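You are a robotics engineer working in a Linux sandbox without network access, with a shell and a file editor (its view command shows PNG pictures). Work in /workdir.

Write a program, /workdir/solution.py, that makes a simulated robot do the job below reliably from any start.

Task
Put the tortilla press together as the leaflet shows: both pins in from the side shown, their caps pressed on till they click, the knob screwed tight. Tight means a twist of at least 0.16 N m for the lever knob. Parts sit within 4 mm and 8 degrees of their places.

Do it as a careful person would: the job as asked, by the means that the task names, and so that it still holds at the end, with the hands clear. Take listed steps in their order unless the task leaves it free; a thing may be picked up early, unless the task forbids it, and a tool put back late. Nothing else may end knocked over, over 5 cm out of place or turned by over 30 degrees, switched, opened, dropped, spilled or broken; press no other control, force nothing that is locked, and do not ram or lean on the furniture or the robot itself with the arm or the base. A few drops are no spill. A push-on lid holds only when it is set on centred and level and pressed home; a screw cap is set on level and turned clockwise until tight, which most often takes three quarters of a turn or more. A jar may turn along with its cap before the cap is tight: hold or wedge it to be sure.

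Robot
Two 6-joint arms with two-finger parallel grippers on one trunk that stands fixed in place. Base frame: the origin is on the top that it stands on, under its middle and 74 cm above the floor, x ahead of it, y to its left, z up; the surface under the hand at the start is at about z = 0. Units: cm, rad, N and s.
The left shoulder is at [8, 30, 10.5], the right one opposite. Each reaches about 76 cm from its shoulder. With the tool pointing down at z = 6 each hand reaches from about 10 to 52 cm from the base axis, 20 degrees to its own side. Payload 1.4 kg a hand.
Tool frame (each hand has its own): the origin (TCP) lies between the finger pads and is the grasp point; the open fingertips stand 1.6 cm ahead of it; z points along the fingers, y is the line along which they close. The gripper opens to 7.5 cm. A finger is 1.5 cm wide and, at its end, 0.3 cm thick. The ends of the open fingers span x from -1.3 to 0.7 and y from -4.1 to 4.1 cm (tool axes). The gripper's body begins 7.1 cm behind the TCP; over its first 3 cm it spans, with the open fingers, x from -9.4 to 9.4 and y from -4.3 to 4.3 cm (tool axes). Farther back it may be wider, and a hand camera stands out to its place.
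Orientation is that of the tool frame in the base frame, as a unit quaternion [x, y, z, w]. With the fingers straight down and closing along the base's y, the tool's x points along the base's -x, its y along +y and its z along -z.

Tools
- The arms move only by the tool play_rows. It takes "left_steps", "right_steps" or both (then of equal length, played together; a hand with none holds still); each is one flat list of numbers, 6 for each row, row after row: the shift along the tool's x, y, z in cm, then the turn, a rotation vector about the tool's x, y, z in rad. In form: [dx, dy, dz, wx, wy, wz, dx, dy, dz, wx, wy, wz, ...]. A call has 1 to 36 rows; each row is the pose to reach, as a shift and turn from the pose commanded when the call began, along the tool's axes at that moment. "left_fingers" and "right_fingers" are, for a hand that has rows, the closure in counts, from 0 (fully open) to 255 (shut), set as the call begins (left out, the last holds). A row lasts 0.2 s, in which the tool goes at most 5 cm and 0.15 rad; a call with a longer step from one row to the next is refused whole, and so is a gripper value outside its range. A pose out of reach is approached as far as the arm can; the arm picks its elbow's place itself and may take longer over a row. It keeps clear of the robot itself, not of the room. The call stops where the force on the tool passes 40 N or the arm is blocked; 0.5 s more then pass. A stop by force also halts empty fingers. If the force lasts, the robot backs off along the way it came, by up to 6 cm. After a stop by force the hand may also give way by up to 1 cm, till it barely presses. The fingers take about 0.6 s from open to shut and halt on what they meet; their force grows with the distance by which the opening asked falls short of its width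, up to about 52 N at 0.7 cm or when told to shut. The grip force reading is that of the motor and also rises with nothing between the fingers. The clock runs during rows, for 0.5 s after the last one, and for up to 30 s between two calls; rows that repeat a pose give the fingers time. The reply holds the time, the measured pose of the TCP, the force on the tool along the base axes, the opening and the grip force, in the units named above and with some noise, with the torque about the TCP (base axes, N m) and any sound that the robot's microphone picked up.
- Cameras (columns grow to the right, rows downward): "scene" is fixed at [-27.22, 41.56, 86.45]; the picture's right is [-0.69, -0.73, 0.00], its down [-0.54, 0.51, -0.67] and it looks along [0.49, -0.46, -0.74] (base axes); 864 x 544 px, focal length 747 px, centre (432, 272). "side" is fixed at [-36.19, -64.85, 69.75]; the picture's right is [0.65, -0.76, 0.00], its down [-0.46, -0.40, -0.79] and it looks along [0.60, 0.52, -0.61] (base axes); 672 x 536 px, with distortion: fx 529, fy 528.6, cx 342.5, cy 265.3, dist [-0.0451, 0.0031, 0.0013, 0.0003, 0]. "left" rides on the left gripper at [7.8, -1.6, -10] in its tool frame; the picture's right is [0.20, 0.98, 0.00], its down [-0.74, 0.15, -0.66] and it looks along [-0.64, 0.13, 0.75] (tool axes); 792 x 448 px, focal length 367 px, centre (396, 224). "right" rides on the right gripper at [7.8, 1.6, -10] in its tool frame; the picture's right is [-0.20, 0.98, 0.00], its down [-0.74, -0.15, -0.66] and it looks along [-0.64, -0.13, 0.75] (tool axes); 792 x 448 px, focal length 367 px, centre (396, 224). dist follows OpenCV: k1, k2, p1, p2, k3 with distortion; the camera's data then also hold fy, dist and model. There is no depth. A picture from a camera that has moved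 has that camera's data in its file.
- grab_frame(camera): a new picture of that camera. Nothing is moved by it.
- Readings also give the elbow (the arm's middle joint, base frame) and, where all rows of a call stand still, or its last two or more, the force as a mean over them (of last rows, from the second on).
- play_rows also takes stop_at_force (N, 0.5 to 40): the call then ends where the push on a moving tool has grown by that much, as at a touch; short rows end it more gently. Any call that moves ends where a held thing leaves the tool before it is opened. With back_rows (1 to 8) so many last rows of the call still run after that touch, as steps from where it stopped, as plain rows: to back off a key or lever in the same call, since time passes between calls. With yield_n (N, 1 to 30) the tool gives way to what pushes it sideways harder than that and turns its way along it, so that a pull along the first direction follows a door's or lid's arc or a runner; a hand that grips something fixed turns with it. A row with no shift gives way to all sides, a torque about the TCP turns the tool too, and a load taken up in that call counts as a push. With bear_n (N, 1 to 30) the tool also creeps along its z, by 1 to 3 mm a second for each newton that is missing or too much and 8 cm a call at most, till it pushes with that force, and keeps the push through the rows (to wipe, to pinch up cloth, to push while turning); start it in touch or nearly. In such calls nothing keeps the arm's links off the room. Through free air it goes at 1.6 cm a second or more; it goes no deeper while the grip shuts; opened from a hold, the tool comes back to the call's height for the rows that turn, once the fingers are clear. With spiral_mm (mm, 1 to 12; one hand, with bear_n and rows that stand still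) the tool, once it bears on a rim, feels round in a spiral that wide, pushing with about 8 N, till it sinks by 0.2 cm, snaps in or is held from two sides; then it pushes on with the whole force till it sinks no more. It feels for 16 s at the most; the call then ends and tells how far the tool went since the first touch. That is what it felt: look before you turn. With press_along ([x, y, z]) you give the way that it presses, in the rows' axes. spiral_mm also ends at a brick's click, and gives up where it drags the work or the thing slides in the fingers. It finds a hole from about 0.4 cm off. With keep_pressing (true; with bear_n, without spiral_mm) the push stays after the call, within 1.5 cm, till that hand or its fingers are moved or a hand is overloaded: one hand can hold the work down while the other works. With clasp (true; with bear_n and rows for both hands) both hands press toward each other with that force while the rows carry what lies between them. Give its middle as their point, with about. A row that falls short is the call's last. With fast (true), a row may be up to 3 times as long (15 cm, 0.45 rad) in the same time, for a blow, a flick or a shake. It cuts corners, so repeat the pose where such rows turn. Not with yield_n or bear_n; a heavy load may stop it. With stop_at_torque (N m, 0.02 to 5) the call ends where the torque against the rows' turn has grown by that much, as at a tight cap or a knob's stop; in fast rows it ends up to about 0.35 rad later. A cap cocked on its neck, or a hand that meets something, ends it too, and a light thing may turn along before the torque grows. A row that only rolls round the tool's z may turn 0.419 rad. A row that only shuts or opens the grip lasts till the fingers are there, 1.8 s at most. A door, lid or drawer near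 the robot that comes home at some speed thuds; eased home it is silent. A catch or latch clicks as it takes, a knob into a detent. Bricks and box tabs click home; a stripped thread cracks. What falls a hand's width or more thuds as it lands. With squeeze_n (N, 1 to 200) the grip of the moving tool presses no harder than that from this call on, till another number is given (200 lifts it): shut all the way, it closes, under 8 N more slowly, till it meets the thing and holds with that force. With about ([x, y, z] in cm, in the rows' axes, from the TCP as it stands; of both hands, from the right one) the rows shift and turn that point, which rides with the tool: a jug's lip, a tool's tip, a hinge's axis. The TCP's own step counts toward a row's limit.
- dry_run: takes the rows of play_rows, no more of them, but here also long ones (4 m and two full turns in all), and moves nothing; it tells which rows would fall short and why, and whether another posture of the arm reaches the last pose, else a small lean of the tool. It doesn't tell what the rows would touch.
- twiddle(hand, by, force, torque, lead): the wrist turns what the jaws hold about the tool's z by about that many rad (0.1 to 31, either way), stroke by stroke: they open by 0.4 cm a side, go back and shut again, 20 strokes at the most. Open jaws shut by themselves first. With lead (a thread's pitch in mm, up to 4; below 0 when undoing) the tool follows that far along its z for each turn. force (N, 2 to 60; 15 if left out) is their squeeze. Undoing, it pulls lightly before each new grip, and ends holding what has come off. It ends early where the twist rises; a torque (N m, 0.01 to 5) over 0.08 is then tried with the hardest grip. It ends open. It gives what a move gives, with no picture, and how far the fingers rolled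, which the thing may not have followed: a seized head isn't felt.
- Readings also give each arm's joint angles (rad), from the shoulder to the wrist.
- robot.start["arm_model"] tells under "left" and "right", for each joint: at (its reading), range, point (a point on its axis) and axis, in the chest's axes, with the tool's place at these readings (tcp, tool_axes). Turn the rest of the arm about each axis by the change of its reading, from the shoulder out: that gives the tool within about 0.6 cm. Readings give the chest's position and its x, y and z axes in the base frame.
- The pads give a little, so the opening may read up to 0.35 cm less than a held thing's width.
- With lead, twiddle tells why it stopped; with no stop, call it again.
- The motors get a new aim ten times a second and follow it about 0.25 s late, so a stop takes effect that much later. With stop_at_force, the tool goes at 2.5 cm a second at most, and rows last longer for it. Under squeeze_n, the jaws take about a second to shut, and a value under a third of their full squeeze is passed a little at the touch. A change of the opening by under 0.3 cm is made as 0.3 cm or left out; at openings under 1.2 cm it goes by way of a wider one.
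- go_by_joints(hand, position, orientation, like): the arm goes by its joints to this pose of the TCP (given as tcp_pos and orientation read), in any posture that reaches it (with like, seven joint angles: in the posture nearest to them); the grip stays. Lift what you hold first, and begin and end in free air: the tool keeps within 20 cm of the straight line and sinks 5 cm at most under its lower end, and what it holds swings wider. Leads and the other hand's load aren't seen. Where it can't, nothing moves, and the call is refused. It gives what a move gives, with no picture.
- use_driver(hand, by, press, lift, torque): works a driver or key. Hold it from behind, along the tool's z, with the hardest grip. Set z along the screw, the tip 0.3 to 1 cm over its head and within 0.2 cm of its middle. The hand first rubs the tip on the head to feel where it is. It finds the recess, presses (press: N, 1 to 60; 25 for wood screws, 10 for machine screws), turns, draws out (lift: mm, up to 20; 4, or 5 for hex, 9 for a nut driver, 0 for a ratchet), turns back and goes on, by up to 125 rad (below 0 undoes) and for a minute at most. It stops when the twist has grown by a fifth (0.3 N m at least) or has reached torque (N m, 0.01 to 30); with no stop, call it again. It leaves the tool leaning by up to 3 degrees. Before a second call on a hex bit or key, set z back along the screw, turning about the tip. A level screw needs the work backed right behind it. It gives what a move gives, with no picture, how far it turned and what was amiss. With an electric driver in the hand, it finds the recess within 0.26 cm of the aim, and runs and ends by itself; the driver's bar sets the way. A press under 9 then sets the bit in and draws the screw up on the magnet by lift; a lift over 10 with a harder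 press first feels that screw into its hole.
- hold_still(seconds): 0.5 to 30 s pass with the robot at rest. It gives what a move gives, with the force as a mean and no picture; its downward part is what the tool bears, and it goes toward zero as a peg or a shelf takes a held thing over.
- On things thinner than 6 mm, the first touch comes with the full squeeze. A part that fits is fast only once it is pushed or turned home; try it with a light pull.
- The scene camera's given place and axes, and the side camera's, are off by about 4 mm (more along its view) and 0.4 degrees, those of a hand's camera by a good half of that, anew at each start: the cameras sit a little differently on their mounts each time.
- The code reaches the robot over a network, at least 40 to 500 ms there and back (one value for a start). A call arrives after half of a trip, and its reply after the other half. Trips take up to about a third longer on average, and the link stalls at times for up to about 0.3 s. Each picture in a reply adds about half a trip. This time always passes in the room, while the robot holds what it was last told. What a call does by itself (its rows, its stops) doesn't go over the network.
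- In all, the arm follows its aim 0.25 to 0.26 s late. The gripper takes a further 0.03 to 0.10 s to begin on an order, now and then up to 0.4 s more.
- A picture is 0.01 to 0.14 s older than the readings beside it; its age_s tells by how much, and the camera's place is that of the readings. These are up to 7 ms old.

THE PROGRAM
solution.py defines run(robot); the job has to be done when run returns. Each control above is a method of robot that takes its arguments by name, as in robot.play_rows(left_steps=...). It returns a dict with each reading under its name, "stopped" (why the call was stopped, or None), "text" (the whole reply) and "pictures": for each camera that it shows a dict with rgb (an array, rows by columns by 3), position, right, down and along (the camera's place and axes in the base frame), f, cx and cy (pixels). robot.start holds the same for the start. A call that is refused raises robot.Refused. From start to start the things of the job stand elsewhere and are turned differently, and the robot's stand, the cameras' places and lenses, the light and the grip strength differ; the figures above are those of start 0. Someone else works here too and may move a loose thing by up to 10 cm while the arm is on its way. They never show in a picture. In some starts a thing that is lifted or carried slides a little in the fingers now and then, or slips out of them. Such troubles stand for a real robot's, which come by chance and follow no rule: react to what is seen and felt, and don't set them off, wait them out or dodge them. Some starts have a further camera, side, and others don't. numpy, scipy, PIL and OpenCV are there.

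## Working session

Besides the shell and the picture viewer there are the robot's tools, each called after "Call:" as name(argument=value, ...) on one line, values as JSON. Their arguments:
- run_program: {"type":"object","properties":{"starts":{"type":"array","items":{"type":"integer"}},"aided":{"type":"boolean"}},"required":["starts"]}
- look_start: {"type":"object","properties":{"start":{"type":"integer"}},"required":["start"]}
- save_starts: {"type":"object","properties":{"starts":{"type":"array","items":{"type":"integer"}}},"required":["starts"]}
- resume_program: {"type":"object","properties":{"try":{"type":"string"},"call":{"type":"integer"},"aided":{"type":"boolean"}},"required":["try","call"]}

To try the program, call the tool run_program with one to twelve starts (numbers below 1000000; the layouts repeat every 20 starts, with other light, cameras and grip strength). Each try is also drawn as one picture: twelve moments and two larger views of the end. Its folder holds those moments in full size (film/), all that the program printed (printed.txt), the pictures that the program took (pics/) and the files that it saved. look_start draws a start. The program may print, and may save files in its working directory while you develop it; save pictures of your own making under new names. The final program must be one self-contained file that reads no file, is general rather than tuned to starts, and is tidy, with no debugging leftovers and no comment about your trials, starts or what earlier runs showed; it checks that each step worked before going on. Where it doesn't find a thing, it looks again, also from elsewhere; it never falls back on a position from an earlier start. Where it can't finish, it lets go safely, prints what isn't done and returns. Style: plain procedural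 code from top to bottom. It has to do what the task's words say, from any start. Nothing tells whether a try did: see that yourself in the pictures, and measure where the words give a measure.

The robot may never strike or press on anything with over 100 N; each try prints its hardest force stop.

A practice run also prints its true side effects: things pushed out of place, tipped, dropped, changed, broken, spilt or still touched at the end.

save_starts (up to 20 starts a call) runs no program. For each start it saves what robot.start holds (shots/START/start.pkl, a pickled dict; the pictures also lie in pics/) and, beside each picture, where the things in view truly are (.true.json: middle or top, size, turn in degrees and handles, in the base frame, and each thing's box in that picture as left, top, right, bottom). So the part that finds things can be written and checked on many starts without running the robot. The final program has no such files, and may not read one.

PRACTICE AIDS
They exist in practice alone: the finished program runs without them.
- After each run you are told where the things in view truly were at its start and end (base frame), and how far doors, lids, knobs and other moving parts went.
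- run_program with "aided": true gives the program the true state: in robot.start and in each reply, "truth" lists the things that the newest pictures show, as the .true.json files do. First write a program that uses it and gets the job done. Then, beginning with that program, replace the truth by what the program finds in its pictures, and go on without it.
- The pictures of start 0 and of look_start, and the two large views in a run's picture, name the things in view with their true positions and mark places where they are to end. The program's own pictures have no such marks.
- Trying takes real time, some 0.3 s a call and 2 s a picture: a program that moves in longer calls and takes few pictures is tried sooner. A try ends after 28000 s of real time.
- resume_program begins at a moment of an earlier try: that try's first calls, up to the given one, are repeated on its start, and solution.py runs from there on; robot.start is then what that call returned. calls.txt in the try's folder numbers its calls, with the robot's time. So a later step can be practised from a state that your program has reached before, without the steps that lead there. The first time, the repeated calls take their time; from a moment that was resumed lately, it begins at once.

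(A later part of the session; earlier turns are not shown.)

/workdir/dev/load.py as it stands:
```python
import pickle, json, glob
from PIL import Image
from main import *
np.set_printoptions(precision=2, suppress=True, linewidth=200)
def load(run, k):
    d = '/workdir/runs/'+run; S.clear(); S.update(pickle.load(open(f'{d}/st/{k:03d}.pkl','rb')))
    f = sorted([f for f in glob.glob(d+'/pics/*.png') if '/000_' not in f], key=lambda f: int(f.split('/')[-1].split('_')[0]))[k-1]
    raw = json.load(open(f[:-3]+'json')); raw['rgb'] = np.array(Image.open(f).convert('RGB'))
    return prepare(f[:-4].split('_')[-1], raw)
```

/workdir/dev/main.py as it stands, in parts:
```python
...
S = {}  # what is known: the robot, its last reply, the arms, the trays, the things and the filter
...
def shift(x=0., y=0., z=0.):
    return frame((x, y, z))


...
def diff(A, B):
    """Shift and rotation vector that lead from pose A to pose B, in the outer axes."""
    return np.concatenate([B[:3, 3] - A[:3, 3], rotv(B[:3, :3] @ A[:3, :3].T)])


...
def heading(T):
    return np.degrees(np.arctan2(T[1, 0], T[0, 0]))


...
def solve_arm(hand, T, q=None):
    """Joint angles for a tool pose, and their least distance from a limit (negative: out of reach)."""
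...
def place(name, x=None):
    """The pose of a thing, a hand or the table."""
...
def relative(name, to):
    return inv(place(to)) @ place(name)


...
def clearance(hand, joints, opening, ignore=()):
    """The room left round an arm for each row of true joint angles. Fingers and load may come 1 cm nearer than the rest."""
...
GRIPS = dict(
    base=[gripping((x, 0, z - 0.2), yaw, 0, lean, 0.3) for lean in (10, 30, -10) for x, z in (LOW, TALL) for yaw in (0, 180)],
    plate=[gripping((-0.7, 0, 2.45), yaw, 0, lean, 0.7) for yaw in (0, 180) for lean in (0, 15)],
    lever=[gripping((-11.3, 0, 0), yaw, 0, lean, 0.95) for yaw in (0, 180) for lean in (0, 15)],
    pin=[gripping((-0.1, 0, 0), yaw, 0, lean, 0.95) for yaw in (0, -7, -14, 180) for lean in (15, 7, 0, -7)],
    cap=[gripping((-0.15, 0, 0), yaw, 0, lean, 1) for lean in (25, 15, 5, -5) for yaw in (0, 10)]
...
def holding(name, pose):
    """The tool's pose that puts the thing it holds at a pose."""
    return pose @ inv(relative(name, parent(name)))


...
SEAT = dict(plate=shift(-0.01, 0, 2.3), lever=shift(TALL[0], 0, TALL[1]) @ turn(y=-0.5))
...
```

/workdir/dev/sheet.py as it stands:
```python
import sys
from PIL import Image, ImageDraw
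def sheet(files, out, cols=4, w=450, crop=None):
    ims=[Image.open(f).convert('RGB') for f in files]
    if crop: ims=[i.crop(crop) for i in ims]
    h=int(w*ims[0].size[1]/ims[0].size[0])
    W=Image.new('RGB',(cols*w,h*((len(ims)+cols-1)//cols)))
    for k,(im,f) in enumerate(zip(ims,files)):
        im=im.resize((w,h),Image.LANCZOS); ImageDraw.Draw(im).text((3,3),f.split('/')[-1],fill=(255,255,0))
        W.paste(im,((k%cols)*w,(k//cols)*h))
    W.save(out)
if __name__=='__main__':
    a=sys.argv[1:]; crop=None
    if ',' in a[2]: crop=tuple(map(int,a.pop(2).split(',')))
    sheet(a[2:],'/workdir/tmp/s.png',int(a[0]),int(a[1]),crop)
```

Call:
run_program(starts=[1,4,7,14,15,16,17], aided=true)

```text
start 1: the program ran to its end; ended at 459 s after 199 calls; force stops 0; side effects: none; picture: runs/017_start1/film.png
truly, at the start (base frame, cm): press base middle [26.8, 8.5, 3.9], turned 87.0 degrees; upper press plate middle [37.1, 36.6, 2.0], turned 36.0 degrees; press lever middle [34.9, -13.2, 1.9], turned -93.0 degrees; hinge pin middle [39.3, -24.9, 1.3], turned -104.0 degrees; hinge pin middle [45.3, -25.2, 1.3], turned -104.0 degrees; lever knob middle [20.3, -28.1, 2.3], turned -108.0 degrees; pin cap middle [22.6, 38.0, 1.3], turned 178.0 degrees; pin cap middle [23.2, 31.6, 1.3], turned 178.0 degrees; blue lever tray middle [35.0, -20.2, 0.8], turned -93.0 degrees; blue plate tray middle [34.4, 40.2, 0.8], turned -85.0 degrees; yellow t-shirt middle [34.8, -48.0, 3.9], its own corners (two of the hem, then the upper outer ends) [[34.1, -52.9, 0.6], [35.8, -48.4, 0.5], [42.9, -42.7, 0.5], [24.2, -49.7, 0.5]], the middle of its top edge [33.8, -43.8, 1.1], 18% lying open; blue washing basket middle [34.2, -48.0, 3.5], turned -90.0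 degrees; green dish towel middle [58.8, -48.4, 2.2], its own corners [[67.5, -41.9, 0.5], [50.7, -39.2, 0.5], [50.3, -53.8, 0.5], [67.5, -56.2, 0.5]], 25% lying open; grey linen basket middle [58.9, -48.0, 2.3], turned -90.0 degrees; press leaflet middle [63.8, 10.0, 13.3], turned -90.0 degrees; pink washing basket middle [34.2, 68.0, 3.5], turned -90.0 degrees
truly, at the end (base frame, cm): press base middle [26.9, 5.1, 3.9], turned -89.0 degrees; upper press plate middle [25.3, 5.1, 4.0], turned -89.0 degrees; press lever middle [39.0, -17.5, 1.9], turned -94.0 degrees; hinge pin middle [19.4, -4.9, 2.1], turned -168.0 degrees; hinge pin middle [45.4, -25.2, 1.3], turned -104.0 degrees; lever knob middle [20.3, -28.1, 2.3], turned -108.0 degrees; pin cap middle [22.6, 38.0, 1.3], turned 177.0 degrees; pin cap middle [23.2, 31.6, 1.3], turned 177.0 degrees; blue plate tray middle [34.4, 40.2, 0.8], turned -85.0 degrees; blue lever tray middle [35.1, -20.2, 0.8], turned -93.0 degrees; yellow t-shirt middle [34.8, -48.0, 3.9], its own corners (two of the hem, then the upper outer ends) [[34.1, -52.9, 0.6], [35.8, -48.4, 0.5], [42.9, -42.7, 0.5], [24.2, -49.7, 0.5]], the middle of its top edge [33.8, -43.8, 1.1], 18% lying open; blue washing basket middle [34.2, -48.0, 3.5], turned -90.0 degrees; green dish towel middle [58.8, -48.4, 2.2], its own corners [[67.5, -41.9, 0.5], [50.7, -39.2, 0.5], [50.3, -53.8, 0.5], [67.5, -56.2, 0.5]], 25% lying open; grey linen basket middle [58.9, -48.0, 2.3], turned -90.0 degrees; teal t-shirt middle [33.9, 68.7, 4.0], its own corners (two of the hem, then the upper outer ends) [[34.1, 60.9, 0.5], [33.9, 67.4, 0.5], [43.0, 73.5, 0.5], [26.0, 62.9, 0.5]], the middle of its top edge [35.5, 76.0, 1.6], 18% lying open; pink washing basket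 middle [34.2, 68.0, 3.5], turned -90.0 degrees
Trouble (fit the plate): the plate slipped out of the left hand
Trouble (fit the first pin): the pin slipped out of the right hand
Trouble (fit the first pin): the fingers met something at the pin
Trouble (fit the first pin): the fingers met something at the pin
Trouble (fit the first pin): the fingers met something at the pin
Not done: fit the first pin, fit the first cap, fit the lever, fit the second pin, fit the second cap, fit the knob, straighten the lever

start 4: the program ran to its end; ended at 177 s after 83 calls; force stops 0; side effects: none; picture: runs/017_start4/film.png
truly, at the start (base frame, cm): press base middle [21.2, -10.7, 3.9], turned 74.0 degrees; upper press plate middle [35.3, 21.5, 2.0], turned -90.0 degrees; press lever middle [29.5, -32.6, 1.9], turned -90.0 degrees; hinge pin middle [34.6, -44.0, 1.3], turned -101.0 degrees; hinge pin middle [40.6, -43.9, 1.3], turned -101.0 degrees; lever knob middle [15.6, -49.5, 2.3], turned -53.0 degrees; pin cap middle [19.2, 18.5, 1.3], turned 172.0 degrees; pin cap middle [19.2, 12.0, 1.3], turned 172.0 degrees; blue plate tray middle [31.2, 19.5, 0.8], turned -90.0 degrees; blue lever tray middle [30.1, -39.6, 0.8], turned -90.0 degrees; teal t-shirt middle [28.9, 48.7, 4.0], its own corners (two of the hem, then the upper outer ends) [[29.1, 40.9, 0.5], [28.9, 47.4, 0.5], [38.0, 53.5, 0.5], [21.0, 42.9, 0.5]], the middle of its top edge [30.5, 56.0, 1.6], 18% lying open; pink washing basket middle [29.2, 48.0, 3.5], turned -90.0 degrees; orange napkin middle [53.6, 48.0, 2.0], its own corners [[45.4, 53.6, 0.5], [48.0, 40.0, 0.5], [59.2, 39.1, 2.7], [62.5, 56.1, 2.2]], 31% lying open; white linen basket middle [53.9, 48.0, 2.3], turned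 -90.0 degrees; press leaflet middle [58.8, -10.0, 13.3], turned -90.0 degrees; yellow t-shirt middle [29.8, -68.0, 3.9], its own corners (two of the hem, then the upper outer ends) [[29.1, -72.9, 0.6], [30.8, -68.4, 0.5], [37.9, -62.7, 0.5], [19.2, -69.7, 0.5]], the middle of its top edge [28.8, -63.8, 1.1], 18% lying open
truly, at the end (base frame, cm): press base middle [28.6, -5.9, 3.9], turned -90.0 degrees; upper press plate middle [36.3, 21.6, 2.0], turned -90.0 degrees; press lever middle [29.5, -32.6, 1.9], turned -90.0 degrees; hinge pin middle [34.6, -44.0, 1.3], turned -101.0 degrees; hinge pin middle [40.6, -43.9, 1.3], turned -101.0 degrees; lever knob middle [15.6, -49.5, 2.3], turned -53.0 degrees; pin cap middle [19.2, 12.0, 1.3], turned 171.0 degrees; blue lever tray middle [30.1, -39.6, 0.8], turned -90.0 degrees; blue plate tray middle [31.2, 19.5, 0.8], turned -90.0 degrees; teal t-shirt middle [28.9, 48.7, 4.0], its own corners (two of the hem, then the upper outer ends) [[29.1, 40.9, 0.5], [28.9, 47.4, 0.5], [38.0, 53.5, 0.5], [21.0, 42.9, 0.5]], the middle of its top edge [30.5, 56.0, 1.6], 18% lying open; pink washing basket middle [29.2, 48.0, 3.5], turned -90.0 degrees; orange napkin middle [53.6, 48.0, 2.0], its own corners [[45.4, 53.6, 0.5], [48.0, 40.0, 0.5], [59.2, 39.1, 2.7], [62.5, 56.1, 2.2]], 31% lying open; white linen basket middle [53.9, 48.0, 2.3], turned -90.0 degrees; press leaflet middle [58.8, -10.0, 13.3], turned -90.0 degrees; yellow t-shirt middle [29.8, -68.0, 3.9], its own corners (two of the hem, then the upper outer ends) [[29.1, -72.9, 0.6], [30.8, -68.4, 0.5], [37.9, -62.7, 0.5], [19.2, -69.7, 0.5]], the middle of its top edge [28.8, -63.8, 1.1], 18% lying open; blue washing basket middle [29.2, -68.0, 3.5], turned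 -90.0 degrees
Trouble (fit the plate): the left hand found no free way
Trouble (fit the plate): the left hand found no free way
Trouble (fit the plate): the left hand found no free way
Trouble (fit the plate): the left hand found no free way
Not done: fit the plate, fit the first pin, fit the first cap, fit the lever, fit the second pin, fit the second cap, fit the knob, straighten the lever
Trouble (let go): the plate slipped out of the left hand

start 7: the program ran to its end; ended at 1415 s after 565 calls; force stops 0; side effects: none; picture: runs/017_start7/film.png
truly, at the start (base frame, cm): press base middle [33.3, 1.0, 3.9], turned -117.0 degrees; upper press plate middle [40.5, 30.1, 2.0], turned -158.0 degrees; press lever middle [35.7, -22.5, 1.9], turned -90.0 degrees; hinge pin middle [40.7, -34.0, 1.3], turned -102.0 degrees; hinge pin middle [46.7, -34.0, 1.3], turned -102.0 degrees; lever knob middle [23.7, -34.5, 2.3], turned 18.0 degrees; pin cap middle [24.2, 28.5, 1.3], turned 172.0 degrees; pin cap middle [24.2, 22.0, 1.3], turned 172.0 degrees; blue plate tray middle [36.2, 29.5, 0.8], turned -90.0 degrees; blue lever tray middle [36.2, -29.5, 0.8], turned -90.0 degrees; yellow t-shirt middle [34.8, -58.0, 3.9], its own corners (two of the hem, then the upper outer ends) [[34.1, -62.9, 0.6], [35.8, -58.4, 0.5], [42.9, -52.7, 0.5], [24.2, -59.7, 0.5]], the middle of its top edge [33.8, -53.8, 1.1], 18% lying open; pink washing basket middle [34.2, 58.0, 3.5], turned -90.0 degrees; teal t-shirt middle [33.9, 58.7, 4.0], its own corners (two of the hem, then the upper outer ends) [[34.1, 50.9, 0.5], [33.9, 57.4, 0.5], [43.0, 63.5, 0.5], [26.0, 52.9, 0.5]], the middle of its top edge [35.5, 66.0, 1.6], 18% lying open; blue washing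 basket middle [34.2, -58.0, 3.5], turned -90.0 degrees; orange napkin middle [58.6, 58.0, 2.0], its own corners [[50.4, 63.6, 0.5], [53.0, 50.0, 0.5], [64.2, 49.1, 2.7], [67.5, 66.1, 2.2]], 31% lying open; white linen basket middle [58.9, 58.0, 2.3], turned -90.0 degrees
truly, at the end (base frame, cm): press base middle [28.7, 1.1, 3.9], turned -89.0 degrees; upper press plate middle [27.2, 1.2, 4.0], turned -89.0 degrees; press lever middle [27.7, 1.2, 7.1], turned -89.0 degrees; hinge pin middle [39.0, 1.3, 6.5], turned 2.0 degrees; hinge pin middle [18.4, 0.8, 3.3], turned 1.0 degrees; lever knob middle [30.9, -30.8, 2.3], turned -46.0 degrees; pin cap middle [18.3, 4.6, 3.3], turned 2.0 degrees; pin cap middle [38.9, 5.1, 6.5], turned -178.0 degrees; blue lever tray middle [36.2, -29.5, 0.8], turned -90.0 degrees; blue plate tray middle [36.2, 29.5, 0.8], turned -90.0 degrees; yellow t-shirt middle [34.8, -58.0, 3.9], its own corners (two of the hem, then the upper outer ends) [[34.1, -62.9, 0.6], [35.8, -58.4, 0.5], [42.9, -52.7, 0.5], [24.2, -59.7, 0.5]], the middle of its top edge [33.8, -53.8, 1.1], 18% lying open; teal t-shirt middle [33.9, 58.7, 4.0], its own corners (two of the hem, then the upper outer ends) [[34.1, 50.9, 0.5], [33.9, 57.4, 0.5], [43.0, 63.5, 0.5], [26.0, 52.9, 0.5]], the middle of its top edge [35.5, 66.0, 1.6], 18% lying open; pink washing basket middle [34.2, 58.0, 3.5], turned -90.0 degrees; blue washing basket middle [34.2, -58.0, 3.5], turned -90.0 degrees; orange napkin middle [58.6, 58.0, 2.0], its own corners [[50.4, 63.6, 0.5], [53.0, 50.0, 0.5], [64.2, 49.1, 2.7], [67.5, 66.1, 2.2]], 31% lying open; green dish towel middle [58.8, -58.4, 2.2], its own corners [[67.5, -51.9, 0.5], [50.7, -49.2, 0.5], [50.3, -63.8, 0.5], [67.5, -66.2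, 0.5]], 25% lying open
Trouble (fit the plate): the plate slipped out of the left hand
Trouble (fit the first pin): the pin slipped out of the right hand
Trouble (fit the second pin): the pin slipped out of the right hand
Trouble (fit the knob): the knob slipped out of the right hand
Trouble (fit the knob): the knob had moved
Trouble (fit the knob): the knob had moved
Trouble (fit the knob): the knob did not find its stud
Not done: fit the knob, straighten the lever

start 14: the program ran to its end; ended at 1400 s after 625 calls; force stops 0; side effects: none; picture: runs/017_start14/film.png
truly, at the start (base frame, cm): press base middle [28.4, -0.8, 3.9], turned 77.0 degrees; upper press plate middle [39.4, 33.1, 2.0], turned 0.0 degrees; press lever middle [34.8, -24.8, 1.9], turned -92.0 degrees; hinge pin middle [39.2, -36.5, 1.3], turned -104.0 degrees; hinge pin middle [45.2, -36.8, 1.3], turned -104.0 degrees; lever knob middle [23.4, -41.5, 2.3], turned 88.0 degrees; pin cap middle [24.2, 28.5, 1.3], turned 171.0 degrees; pin cap middle [24.2, 22.0, 1.3], turned 171.0 degrees; blue plate tray middle [36.2, 29.5, 0.8], turned -90.0 degrees; blue lever tray middle [34.9, -31.9, 0.8], turned -92.0 degrees; yellow t-shirt middle [34.8, -58.0, 3.9], its own corners (two of the hem, then the upper outer ends) [[34.1, -62.9, 0.6], [35.8, -58.4, 0.5], [42.9, -52.7, 0.5], [24.2, -59.7, 0.5]], the middle of its top edge [33.8, -53.8, 1.1], 18% lying open; pink washing basket middle [34.2, 58.0, 3.5], turned -90.0 degrees; teal t-shirt middle [33.9, 58.7, 4.0], its own corners (two of the hem, then the upper outer ends) [[34.1, 50.9, 0.5], [33.9, 57.4, 0.5], [43.0, 63.5, 0.5], [26.0, 52.9, 0.5]], the middle of its top edge [35.5, 66.0, 1.6], 18% lying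 open; blue washing basket middle [34.2, -58.0, 3.5], turned -90.0 degrees; orange napkin middle [58.6, 58.0, 2.0], its own corners [[50.4, 63.6, 0.5], [53.0, 50.0, 0.5], [64.2, 49.1, 2.7], [67.5, 66.1, 2.2]], 31% lying open; white linen basket middle [58.9, 58.0, 2.3], turned -90.0 degrees
truly, at the end (base frame, cm): press base middle [27.9, 0.1, 3.9], turned -84.0 degrees; upper press plate middle [26.4, 0.0, 4.0], turned -84.0 degrees; press lever middle [26.7, -0.2, 7.1], turned -84.0 degrees; hinge pin middle [38.1, 1.2, 6.6], turned -79.0 degrees; hinge pin middle [17.7, -1.1, 3.3], turned 6.0 degrees; lever knob middle [16.0, -1.4, 9.4], turned -129.0 degrees; pin cap middle [17.3, 2.6, 3.3], turned 6.0 degrees; pin cap middle [37.7, 4.9, 6.6], turned 6.0 degrees; blue plate tray middle [36.2, 29.5, 0.8], turned -90.0 degrees; blue lever tray middle [34.9, -31.9, 0.8], turned -92.0 degrees; yellow t-shirt middle [34.8, -58.0, 3.9], its own corners (two of the hem, then the upper outer ends) [[34.1, -62.9, 0.6], [35.8, -58.4, 0.5], [42.9, -52.7, 0.5], [24.2, -59.7, 0.5]], the middle of its top edge [33.8, -53.8, 1.1], 18% lying open; blue washing basket middle [34.2, -58.0, 3.5], turned -90.0 degrees; teal t-shirt middle [33.9, 58.7, 4.0], its own corners (two of the hem, then the upper outer ends) [[34.1, 50.9, 0.5], [33.9, 57.4, 0.5], [43.0, 63.5, 0.5], [26.0, 52.9, 0.5]], the middle of its top edge [35.5, 66.0, 1.6], 18% lying open; pink washing basket middle [34.2, 58.0, 3.5], turned -90.0 degrees; orange napkin middle [58.6, 58.0, 2.0], its own corners [[50.4, 63.6, 0.5], [53.0, 50.0, 0.5], [64.2, 49.1, 2.7], [67.5, 66.1, 2.2]], 31% lying open; white linen basket middle [58.9, 58.0, 2.3], turned -90.0 degrees
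Trouble (fit the first pin): the pin slipped out of the right hand
Trouble (fit the first pin): the pin had moved
Trouble (fit the first cap): the cap slipped out of the left hand
Trouble (straighten the lever): the lever lies askew
The press is put together.

start 15: the program ran to its end; ended at 1398 s after 614 calls; force stops 0; side effects: none; picture: runs/017_start15/film.png
truly, at the start (base frame, cm): press base middle [37.6, 8.5, 3.9], turned 74.0 degrees; upper press plate middle [39.9, 42.1, 2.0], turned 178.0 degrees; press lever middle [34.8, -13.8, 1.9], turned -90.0 degrees; hinge pin middle [39.7, -25.3, 1.3], turned -102.0 degrees; hinge pin middle [45.7, -25.3, 1.3], turned -102.0 degrees; lever knob middle [23.0, -25.0, 2.3], turned 127.0 degrees; pin cap middle [24.2, 38.5, 1.3], turned 172.0 degrees; pin cap middle [24.2, 32.0, 1.3], turned 172.0 degrees; blue plate tray middle [36.2, 39.5, 0.8], turned -90.0 degrees; blue lever tray middle [35.2, -20.8, 0.8], turned -90.0 degrees; yellow t-shirt middle [34.8, -48.0, 3.9], its own corners (two of the hem, then the upper outer ends) [[34.1, -52.9, 0.6], [35.8, -48.4, 0.5], [42.9, -42.7, 0.5], [24.2, -49.7, 0.5]], the middle of its top edge [33.8, -43.8, 1.1], 18% lying open; blue washing basket middle [34.2, -48.0, 3.5], turned -90.0 degrees; green dish towel middle [58.8, -48.4, 2.2], its own corners [[67.5, -41.9, 0.5], [50.7, -39.2, 0.5], [50.3, -53.8, 0.5], [67.5, -56.2, 0.5]], 25% lying open; grey linen basket middle [58.9, -48.0, 2.3], turned -90.0 degrees; press leaflet middle [63.8, 10.0, 13.3], turned -90.0 degrees; pink washing basket middle [34.2, 68.0, 3.5], turned -90.0 degrees
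truly, at the end (base frame, cm): press base middle [28.2, 4.1, 3.9], turned -87.0 degrees; upper press plate middle [26.7, 4.1, 4.0], turned -87.0 degrees; press lever middle [27.1, 4.1, 7.1], turned -87.0 degrees; hinge pin middle [17.9, 3.5, 3.3], turned 2.0 degrees; hinge pin middle [38.5, 4.4, 6.5], turned -177.0 degrees; lever knob middle [16.3, 3.6, 9.4], turned -52.0 degrees; pin cap middle [17.8, 7.3, 3.3], turned -179.0 degrees; pin cap middle [38.3, 8.2, 6.5], turned 2.0 degrees; blue plate tray middle [36.2, 39.5, 0.8], turned -90.0 degrees; blue lever tray middle [35.2, -20.8, 0.8], turned -90.0 degrees; yellow t-shirt middle [34.8, -48.0, 3.9], its own corners (two of the hem, then the upper outer ends) [[34.1, -52.9, 0.6], [35.8, -48.4, 0.5], [42.9, -42.7, 0.5], [24.2, -49.7, 0.5]], the middle of its top edge [33.8, -43.8, 1.1], 18% lying open; blue washing basket middle [34.2, -48.0, 3.5], turned -90.0 degrees; green dish towel middle [58.8, -48.4, 2.2], its own corners [[67.5, -41.9, 0.5], [50.7, -39.2, 0.5], [50.3, -53.8, 0.5], [67.5, -56.2, 0.5]], 25% lying open; grey linen basket middle [58.9, -48.0, 2.3], turned -90.0 degrees; teal t-shirt middle [33.9, 68.7, 4.0], its own corners (two of the hem, then the upper outer ends) [[34.1, 60.9, 0.5], [33.9, 67.4, 0.5], [43.0, 73.5, 0.5], [26.0, 62.9, 0.5]], the middle of its top edge [35.5, 76.0, 1.6], 18% lying open; pink washing basket middle [34.2, 68.0, 3.5], turned -90.0 degrees
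Trouble (fit the first pin): the pin slipped out of the right hand
Trouble (fit the first pin): the pin had moved
Trouble (fit the lever): the lever slipped out of the right hand
Trouble (fit the lever): the lever had moved
The press is put together.

start 16: the program ran to its end; ended at 1605 s after 683 calls; force stops 0; side effects: none; picture: runs/017_start16/film.png
truly, at the start (base frame, cm): press base middle [23.7, 4.6, 3.9], turned 6.0 degrees; upper press plate middle [39.6, 39.3, 2.0], turned 61.0 degrees; press lever middle [34.7, -18.0, 1.9], turned -92.0 degrees; hinge pin middle [39.2, -29.6, 1.3], turned -104.0 degrees; hinge pin middle [45.2, -29.9, 1.3], turned -104.0 degrees; lever knob middle [21.2, -28.2, 2.3], turned -125.0 degrees; pin cap middle [24.2, 33.5, 1.3], turned 171.0 degrees; pin cap middle [24.2, 27.0, 1.3], turned 171.0 degrees; blue plate tray middle [36.2, 34.5, 0.8], turned -90.0 degrees; blue lever tray middle [34.8, -25.0, 0.8], turned -92.0 degrees; yellow t-shirt middle [34.8, -53.0, 3.9], its own corners (two of the hem, then the upper outer ends) [[34.1, -57.9, 0.6], [35.8, -53.4, 0.5], [42.9, -47.7, 0.5], [24.2, -54.7, 0.5]], the middle of its top edge [33.8, -48.8, 1.1], 18% lying open; blue washing basket middle [34.2, -53.0, 3.5], turned -90.0 degrees; green dish towel middle [58.8, -53.4, 2.2], its own corners [[67.5, -46.9, 0.5], [50.7, -44.2, 0.5], [50.3, -58.8, 0.5], [67.5, -61.2, 0.5]], 25% lying open; grey linen basket middle [58.9, -53.0, 2.3], turned -90.0 degrees; press leaflet middle [63.8, 5.0, 13.3], turned -90.0 degrees; pink washing basket middle [34.2, 63.0, 3.5], turned -90.0 degrees
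truly, at the end (base frame, cm): press base middle [29.1, 0.3, 3.9], turned -90.0 degrees; upper press plate middle [27.5, 0.5, 4.0], turned -88.0 degrees; press lever middle [27.9, 0.3, 7.1], turned -90.0 degrees; hinge pin middle [39.3, 0.2, 6.6], turned 0.0 degrees; hinge pin middle [18.8, 0.1, 3.3], turned 0.0 degrees; lever knob middle [17.1, 0.3, 9.4], turned 47.0 degrees; pin cap middle [39.3, 4.0, 6.6], turned -179.0 degrees; pin cap middle [18.7, 3.9, 3.3], turned -179.0 degrees; blue lever tray middle [34.8, -25.0, 0.8], turned -92.0 degrees; blue plate tray middle [36.2, 34.5, 0.8], turned -90.0 degrees; yellow t-shirt middle [34.8, -53.0, 3.9], its own corners (two of the hem, then the upper outer ends) [[34.1, -57.9, 0.6], [35.8, -53.4, 0.5], [42.9, -47.7, 0.5], [24.2, -54.7, 0.5]], the middle of its top edge [33.8, -48.8, 1.1], 18% lying open; blue washing basket middle [34.2, -53.0, 3.5], turned -90.0 degrees; teal t-shirt middle [33.9, 63.7, 4.0], its own corners (two of the hem, then the upper outer ends) [[34.1, 55.9, 0.5], [33.9, 62.4, 0.5], [43.0, 68.5, 0.5], [26.0, 57.9, 0.5]], the middle of its top edge [35.5, 71.0, 1.6], 18% lying open; pink washing basket middle [34.2, 63.0, 3.5], turned -90.0 degrees; green dish towel middle [58.8, -53.4, 2.2], its own corners [[67.5, -46.9, 0.5], [50.7, -44.2, 0.5], [50.3, -58.8, 0.5], [67.5, -61.2, 0.5]], 25% lying open; grey linen basket middle [58.9, -53.0, 2.3], turned -90.0 degrees
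Trouble (fit the first pin): the pin slipped out of the right hand
Trouble (fit the lever): the lever slipped out of the right hand
Trouble (fit the lever): the lever had moved
Trouble (fit the second pin): the pin slipped out of the right hand
Trouble (fit the second cap): the cap slipped out of the left hand
The press is put together.

start 17: the program ran to its end; ended at 727 s after 288 calls; force stops 0; side effects: none; picture: runs/017_start17/film.png
truly, at the start (base frame, cm): press base middle [25.0, 4.7, 3.9], turned -111.0 degrees; upper press plate middle [39.9, 36.4, 2.0], turned -90.0 degrees; press lever middle [35.7, -17.5, 1.9], turned -90.0 degrees; hinge pin middle [40.7, -29.0, 1.3], turned -102.0 degrees; hinge pin middle [46.7, -29.0, 1.3], turned -102.0 degrees; lever knob middle [27.2, -29.5, 2.3], turned -90.0 degrees; pin cap middle [23.9, 33.2, 1.3], turned 172.0 degrees; pin cap middle [23.9, 26.7, 1.3], turned 172.0 degrees; blue plate tray middle [35.9, 34.4, 0.8], turned -90.0 degrees; blue lever tray middle [36.2, -24.5, 0.8], turned -90.0 degrees; yellow t-shirt middle [34.8, -53.0, 3.9], its own corners (two of the hem, then the upper outer ends) [[34.1, -57.9, 0.6], [35.8, -53.4, 0.5], [42.9, -47.7, 0.5], [24.2, -54.7, 0.5]], the middle of its top edge [33.8, -48.8, 1.1], 18% lying open; blue washing basket middle [34.2, -53.0, 3.5], turned -90.0 degrees; green dish towel middle [58.8, -53.4, 2.2], its own corners [[67.5, -46.9, 0.5], [50.7, -44.2, 0.5], [50.3, -58.8, 0.5], [67.5, -61.2, 0.5]], 25% lying open; grey linen basket middle [58.9, -53.0, 2.3], turned -90.0 degrees; press leaflet middle [63.8, 5.0, 13.3], turned -90.0 degrees; pink washing basket middle [34.2, 63.0, 3.5], turned -90.0 degrees
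truly, at the end (base frame, cm): press base middle [26.9, 0.9, 3.9], turned -90.0 degrees; upper press plate middle [25.3, 0.9, 4.0], turned -90.0 degrees; press lever middle [34.4, -12.5, 2.4], turned -90.0 degrees; hinge pin middle [40.7, -28.9, 1.3], turned -102.0 degrees; hinge pin middle [16.6, 0.9, 3.3], turned 0.0 degrees; lever knob middle [27.2, -29.5, 2.3], turned -90.0 degrees; pin cap middle [23.9, 33.2, 1.3], turned 172.0 degrees; pin cap middle [16.6, 4.7, 3.3], turned 0.0 degrees; blue plate tray middle [35.9, 34.4, 0.8], turned -90.0 degrees; blue lever tray middle [36.2, -24.5, 0.8], turned -90.0 degrees; yellow t-shirt middle [34.8, -53.0, 3.9], its own corners (two of the hem, then the upper outer ends) [[34.1, -57.9, 0.6], [35.8, -53.4, 0.5], [42.9, -47.7, 0.5], [24.2, -54.7, 0.5]], the middle of its top edge [33.8, -48.8, 1.1], 18% lying open; blue washing basket middle [34.2, -53.0, 3.5], turned -90.0 degrees; teal t-shirt middle [33.9, 63.7, 4.0], its own corners (two of the hem, then the upper outer ends) [[34.1, 55.9, 0.5], [33.9, 62.4, 0.5], [43.0, 68.5, 0.5], [26.0, 57.9, 0.5]], the middle of its top edge [35.5, 71.0, 1.6], 18% lying open; pink washing basket middle [34.2, 63.0, 3.5], turned -90.0 degrees; green dish towel middle [58.8, -53.4, 2.2], its own corners [[67.5, -46.9, 0.5], [50.7, -44.2, 0.5], [50.3, -58.8, 0.5], [67.5, -61.2, 0.5]], 25% lying open; grey linen basket middle [58.9, -53.0, 2.3], turned -90.0 degrees
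Trouble (fit the plate): the plate slipped out of the left hand
Trouble (fit the lever): the lever slipped out of the right hand
Trouble (fit the lever): the lever had moved
Trouble (fit the lever): the lever cannot be gripped where it lies
Trouble (fit the lever): the lever cannot be gripped where it lies
Not done: fit the lever, fit the second pin, fit the second cap, fit the knob, straighten the lever
```

```bash
cd /workdir; echo; sed -n '/STAGE fit the plate/,$p' runs/017_start4/log.txt | cut -c1-200 | head -30; echo; sed -n '/DROP pin/,$p' runs/017_start1/log.txt | cut -c1-170 | grep -v fingers | head -32
```

```text
49 106s STAGE fit the plate wall 217 cpu 36
53 113s  obs p23 l plate 0.72/0.72   sur 3 d 0.28 0.1 r 21 err[-0.84 0.37 0.01] yaw -0.5
55 116s  obs p24 l plate 0.73/0.73   sur 2 d 0.04 0.2 r 18 err[-0.86 0.37 0.00] yaw -0.5
57 122s   settle l [0.06 0.02 -0.11] ang 0.2
59 125s  grasp left plate [-0.05 -0.03 0.11] [0.06 -0.26 0.10] gap 1.18 54.30
61 127s  obs p25 l plate 0.74/0.74   sur 6 d 0.47 0.8 r 16 err[-0.89 0.46 0.01] yaw -0.5
61 127s TROUBLE the left hand found no free way
64 134s  fingers right 0.58 [0.11 0.05 0.00] [-0.07 -0.20 -0.24]
64 134s  obs p26 r base 0.64/0.64   sur 0 d 0.13 0.2 r 27 err[-0.53 0.16 0.01] yaw 0.2
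65 140s TROUBLE the left hand found no free way
68 145s  fingers right 0.60 [0.11 0.05 0.00] [-0.08 -0.21 -0.25]
68 145s  obs p27 r base 0.67/0.67   sur 2 d 0.32 0.6 r 27 err[-0.52 0.20 0.01] yaw 0.3
69 150s TROUBLE the left hand found no free way
72 154s  fingers right 0.58 [0.12 0.04 -0.00] [-0.08 -0.22 -0.26]
72 154s  obs p28 r base 0.65/0.65   sur 0 d 0.09 0.1 r 27 err[-0.53 0.19 0.01] yaw 0.3
73 159s TROUBLE the left hand found no free way
76 164s  fingers right 0.61 [0.12 0.04 0.00] [-0.08 -0.23 -0.26]
76 164s  obs p29 r base 0.67/0.67   sur 0 d 0.06 0.1 r 27 err[-0.53 0.19 0.01] yaw 0.3
79 164s DROP plate 5 [36.81, 21.22, 11.47]
79 170s   play ['left'] {} []
80 171s TROUBLE the plate slipped out of the left hand
83 177s STAGE end wall 336 cpu 50

141 318s DROP pin 1 16 [20.45, -8.42, 9.92]
141 326s   play ['right'] {} []
142 327s TROUBLE the pin slipped out of the right hand
147 338s  obs p49 l base 0.60/0.60   sur 1 d 0.15 0.2 r 28 err[0.87 0.08 0.04] yaw -0.7
151 348s  obs p50 r pin 1 0.53/0.56/0.50/0.49/0.56 new  sur 4 d 1.81 4.7 r 22 err[1.45 -0.00 -2.33]
153 358s  obs p51 r pin 1 0.22/0.55 LOOSE  sur 10 d 2.05 6.0 r 22 err[-0.79 0.39 -2.02]
155 363s  obs p52 r pin 1 0.00/0.40 LOOSE  sur 8 d 1.99 2.9 r 23 err[1.14 0.59 -1.60]
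155 363s fell [-0.00 0.03 -0.72 0.13 -0.01 -0.00]
158 367s  obs p53 r pin 1 0.44/0.44   sur 1 d 0.11 0.5 r 19 err[1.11 0.60 -1.55]
160 370s  obs p54 r pin 1 0.42/0.42   sur 4 d 0.22 0.6 r 17 err[1.03 0.59 -1.39]
162 376s   settle r [-0.00 -0.21 -0.69] ang 0.7
163 378s   settle r [-0.06 -0.17 -0.65] ang 0.6
164 381s   settle r [-0.06 -0.17 -0.62] ang 0.7
165 384s   settle r [-0.08 -0.16 -0.58] ang 0.8
170 395s  obs p55 l base 0.61/0.61   sur 1 d 0.11 0.2 r 28 err[0.84 0.06 0.04] yaw -0.7
173 403s  obs p56 r pin 1 0.40/0.47 LOOSE  sur 0 d 0.37 3.6 r 19 err[0.98 0.76 -1.26]
175 406s  obs p57 r pin 1 0.37/0.38   sur 3 d 0.23 0.3 r 17 err[0.97 0.71 -1.13]
177 412s   settle r [-0.22 0.03 -0.52] ang 0.8
178 414s   settle r [-0.12 -0.06 -0.49] ang 0.6
179 417s   settle r [-0.17 -0.01 -0.49] ang 0.7
180 420s   settle r [-0.18 -0.01 -0.46] ang 0.7
185 430s  obs p58 l base 0.61/0.61   sur 0 d 0.07 0.1 r 27 err[0.83 0.05 0.04] yaw -0.7
188 438s  obs p59 r pin 1 0.34/0.49 LOOSE  sur 2 d 0.68 4.3 r 19 err[0.77 0.81 -1.11]
190 441s  obs p60 r pin 1 0.43/0.43   sur 4 d 0.23 0.4 r 17 err[0.71 0.69 -1.00]
191 444s   play ['right'] {'stop_at_force': 12} ["stopped in row 2 (right hand): the force on the tool changed by as much as was asked; the commanded pose now lies on the
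197 454s  obs p61 l base 0.60/0.60   sur 1 d 0.14 0.2 r 27 err[0.82 0.03 0.04] yaw -0.7
199 459s STAGE end wall 747 cpu 103
```

```bash
cd /workdir; sed -n '/DROP knob/,$p' runs/017_start7/log.txt | cut -c1-150 | grep -v 'fingers\|settle' | head -24; echo;  sed -n '/DROP lever/,$p' runs/017_start17/log.txt | cut -c1-150 | grep -v 'fingers\|settle' | head -20; python3 dev/sheet.py 2 900 runs/017_start1/ov/051.jpg runs/017_start4/ov/025.jpg $(ls runs/017_start7/film/* | tail -1) $(ls runs/017_start17/film/* | tail -1)
```

```text
473 1180s DROP knob 19 [27.96, -15.12, 13.55]
473 1189s   play ['right'] {} []
474 1191s TROUBLE the knob slipped out of the right hand
479 1201s  obs p132 l base 0.56/0.56   sur 1 d 0.15 0.3 r 30 err[-0.44 -0.16 0.02] yaw -0.1
479 1201s steady 3
483 1211s  obs p133 r knob 0.52/0.52/0.44/0.44/0.52 new  sur 3 d 0.92 6.9 r 20 err[-0.73 -0.20 -0.73]
485 1219s  obs p134 r knob 0.33/0.32  UNSEEN sur 5 d 0.49 2.8 r 19 err[-0.73 -0.20 -0.73]
487 1224s  obs p135 r knob 0.38/0.37   sur 4 d 0.47 4.0 r 21 err[-0.55 -0.17 -1.03]
487 1224s fell [0.19 0.15 -1.01 0.08 -0.10 0.00]
491 1233s  obs p136 r knob 0.38/0.39   sur 0 d 0.09 0.9 r 17 err[-0.52 -0.15 -1.05]
493 1236s  obs p137 r knob 0.35/0.35  UNSEEN sur 3 d 0.13 0.9 r 15 err[-0.52 -0.15 -1.05]
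497 1244s  obs p138 r knob 0.52/0.52/0.52/0.38/0.52 new  sur 5 d 1.38 9.1 r 19 err[-0.80 -0.08 0.08]
500 1254s  obs p139 r knob 0.35/0.35  UNSEEN sur 1 d 0.32 3.2 r 19 err[-0.80 -0.08 0.08]
502 1259s  obs p140 r knob 0.27/0.31  UNSEEN sur 4 d 0.46 2.0 r 19 err[-0.80 -0.08 0.08]
502 1259s fell [0.20 -0.08 0.09 -0.04 -0.10 -0.00]
502 1259s TROUBLE the knob had moved
506 1268s  obs p141 l base 0.56/0.57   sur 1 d 0.15 0.2 r 29 err[-0.42 -0.16 0.02] yaw -0.2
506 1268s steady 3
510 1278s  obs p142 r knob 0.35/0.35  UNSEEN sur 1 d 0.26 1.3 r 17 err[-0.81 -0.07 0.00]
514 1285s  obs p143 r knob 0.49/0.50/0.48/0.33/0.50 new  sur 2 d 0.77 6.6 r 20 err[-0.66 -0.15 -0.60]
517 1295s  obs p144 r knob 0.35/0.35  UNSEEN sur 2 d 0.38 1.5 r 19 err[-0.66 -0.15 -0.60]
519 1299s  obs p145 r knob 0.34/0.35  UNSEEN sur 3 d 0.43 0.5 r 20 err[-0.66 -0.15 -0.60]
519 1299s fell [0.21 -0.08 -0.59 -0.04 -0.11 -0.00]
519 1299s TROUBLE the knob had moved
```

View /workdir/tmp/s.png

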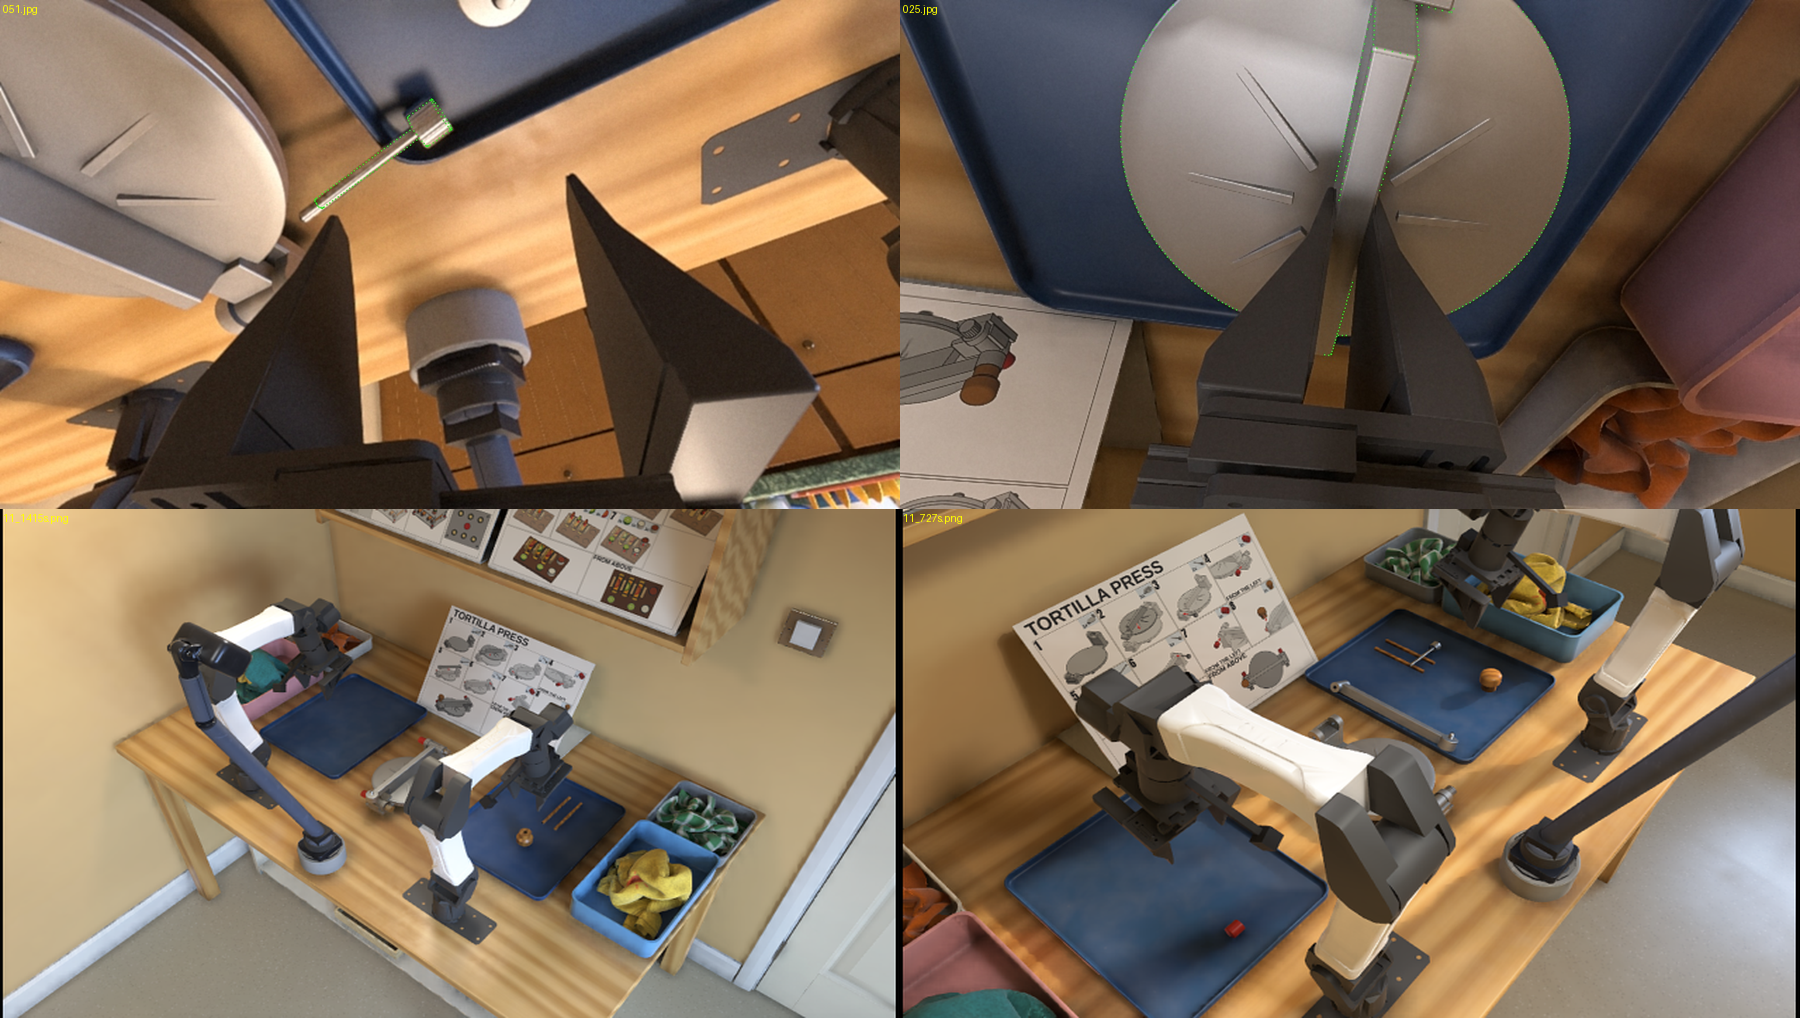

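```bash
cd /workdir; grep -H 'DROP\|left the tool' runs/017*/log.txt | cut -c5-140; sed -n '/STAGE fit the lever/,$p' runs/017_start17/log.txt | cut -c1-150 | grep -v 'fingers\|settle' | head -24; cd dev; export OMP_NUM_THREADS=1; cat > t0.py <<'E'
from load import *
S.clear(); S.update(pickle.load(open(f'/workdir/runs/017_start4/st/026.pkl','rb')))
print(place('base')[:3,3], heading(place('base')), [T[:2,3] for T in S['trays'].values()], diff(inv(GRIPS['plate'][0]), relative('plate','left')))
for z in (0,3,4.5,6.5):
    T = holding('plate', place('base') @ shift(0.4,0,z) @ SEAT['plate']); q, m = solve_arm('left', T); print(z, q, m, clearance('left',[q],1.2,('right',)), T[:3,2])
print(S['left']['range'])
E
python3 t0.py
```

```text
/017_start1/log.txt:70 145s DROP plate 8 [26.26, 5.96, 9.07]
/017_start1/log.txt:141 318s DROP pin 1 16 [20.45, -8.42, 9.92]
/017_start14/log.txt:111 218s DROP pin 1 9 [19.68, -12.9, 4.42]
/017_start14/log.txt:219 427s DROP cap 1 14 [21.09, 10.94, 10.11]
/017_start15/log.txt:123 251s DROP pin 1 11 [27.71, -12.55, 9.22]
/017_start15/log.txt:266 570s DROP lever 3 [34.09, -13.9, 8.69]
/017_start16/log.txt:65 131s DROP plate 7 [37.16, 35.9, 4.51]
/017_start16/log.txt:132 290s DROP pin 1 3 [42.87, -28.16, 7.65]
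/017_start16/log.txt:271 618s DROP lever 16 [27.12, 1.27, 12.23]
/017_start16/log.txt:365 836s DROP pin 2 2 [39.61, -30.1, 7.58]
/017_start16/log.txt:451 1017s DROP cap 2 5 [39.93, 5.76, 7.79]
/017_start17/log.txt:62 130s DROP plate 19 [38.82, 11.63, 14.38]
/017_start17/log.txt:243 604s   play ['right'] {} ['stopped in row 9 (right hand): the held thing left the tool; the commanded pose is n
/017_start4/log.txt:79 164s DROP plate 5 [36.81, 21.22, 11.47]
/017_start7/log.txt:67 145s DROP plate 2 [27.87, 0.84, 9.71]
/017_start7/log.txt:138 328s DROP pin 1 19 [22.39, -12.07, 10.23]
/017_start7/log.txt:328 824s DROP pin 2 14 [29.81, -8.01, 11.43]
/017_start7/log.txt:473 1180s DROP knob 19 [27.96, -15.12, 13.55]
230 578s STAGE fit the lever wall 939 cpu 109
234 585s  obs p67 r lever 0.71/0.72   sur 9 d 0.26 0.9 r 18 err[-0.72 -0.70 -0.08] yaw -0.2
236 588s  obs p68 r lever 0.68/0.69   sur 9 d 0.19 0.5 r 16 err[-0.69 -0.58 -0.10] yaw -0.2
240 598s  grasp right lever [-0.07 0.09 -0.07] [-0.01 -0.16 -0.02] gap 1.38 60.40
242 600s  obs p69 r lever 0.68/0.69   sur 1 d 0.04 0.5 r 14 err[-0.81 -0.57 -0.04] yaw -0.3
243 604s   play ['right'] {} ['stopped in row 9 (right hand): the held thing left the tool; the commanded pose is now the measured one']
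244 605s TROUBLE the lever slipped out of the right hand
249 614s  obs p70 l base 0.55/0.55   sur 1 d 0.09 0.3 r 28 err[-0.46 -0.36 -0.00] yaw -0.5
253 623s  obs p71 r lever 0.38/0.52/0.51/0.52/0.52 new  sur 6 d 2.34 6.5 r 24 err[-0.53 0.47 1.43] yaw -179.7
256 636s  obs p72 r lever 0.34/0.48 LOOSE  sur 10 d 1.83 2.3 r 24 err[-0.60 -1.61 1.43] yaw 178.3
258 640s  obs p73 r lever 0.22/0.31  UNSEEN sur 8 d 0.34 1.0 r 24 err[-0.60 -1.61 1.43] yaw 178.3
258 640s fell [0.02 -0.00 1.25 -0.10 -0.06 -0.00]
261 647s  obs p74 r lever 0.36/0.38  UNSEEN sur 13 d 0.56 2.4 r 18 err[-0.60 -1.61 1.43] yaw 178.3
265 655s  obs p75 r lever 0.34/0.43/0.43/0.43 new UNSEEN sur 1 d 1.16 3.7 r 25 err[-0.60 -1.61 1.43] yaw 178.3
269 667s  obs p78 r lever 0.55/0.65/0.51/0.39/0.65 new  sur 15 d 3.78 3.7 r 28 err[-0.89 -0.50 -3.44] yaw -0.5
272 680s  obs p79 r lever 0.22/0.27  UNSEEN sur 5 d 0.48 1.0 r 24 err[-0.89 -0.50 -3.44] yaw -0.5
274 684s  obs p80 r lever 0.25/0.30  UNSEEN sur 6 d 0.92 2.4 r 25 err[-0.89 -0.50 -3.44] yaw -0.5
274 684s fell [-0.02 0.00 -3.57 -0.01 0.06 0.00]
274 684s TROUBLE the lever had moved
278 694s  obs p81 l base 0.54/0.54   sur 1 d 0.09 0.3 r 27 err[-0.44 -0.39 0.00] yaw -0.6
279 699s TROUBLE the lever cannot be gripped where it lies
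282 707s  obs p82 l base 0.53/0.54   sur 1 d 0.14 0.4 r 28 err[-0.43 -0.41 0.00] yaw -0.6
283 713s TROUBLE the lever cannot be gripped where it lies
286 720s  obs p83 l base 0.53/0.53   sur 0 d 0.05 0.2 r 27 err[-0.43 -0.41 0.00] yaw -0.6
[27.97 -5.73  0.01] 0.16846815577627897 [array([30.5, 19. ]), array([ 30., -40.])] [-0.06  0.    0.45  0.   -0.01  0.  ]
0 [0.94 0.71 1.12 1.32 1.56 0.94] 0.24808235981818227 [1.01] [-0.01  0.   -1.  ]
3 [0.94 0.72 1.   1.44 1.56 0.94] 0.12519428155427792 [1.87] [-0.01  0.   -1.  ]
4.5 [0.94 0.73 0.92 1.51 1.56 0.94] 0.0572898423102961 [1.79] [-0.01  0.   -1.  ]
6.5 [0.94 0.76 0.79 1.61 1.56 0.94] -0.04445642398329985 [2.79] [-0.01  0.   -1.  ]
[[-2.58  3.02]
 [-1.54  2.06]
 [ 0.03  3.05]
 [-1.54  1.54]
 [ 0.03  3.11]
 [-2.06  2.06]]
```

```bash
cd /workdir; python3 dev/sheet.py 2 900 runs/017_start17/ov/071.jpg runs/017_start17/ov/073.jpg runs/017_start7/ov/133.jpg runs/017_start7/ov/139.jpg
```

```text
(no output)
```

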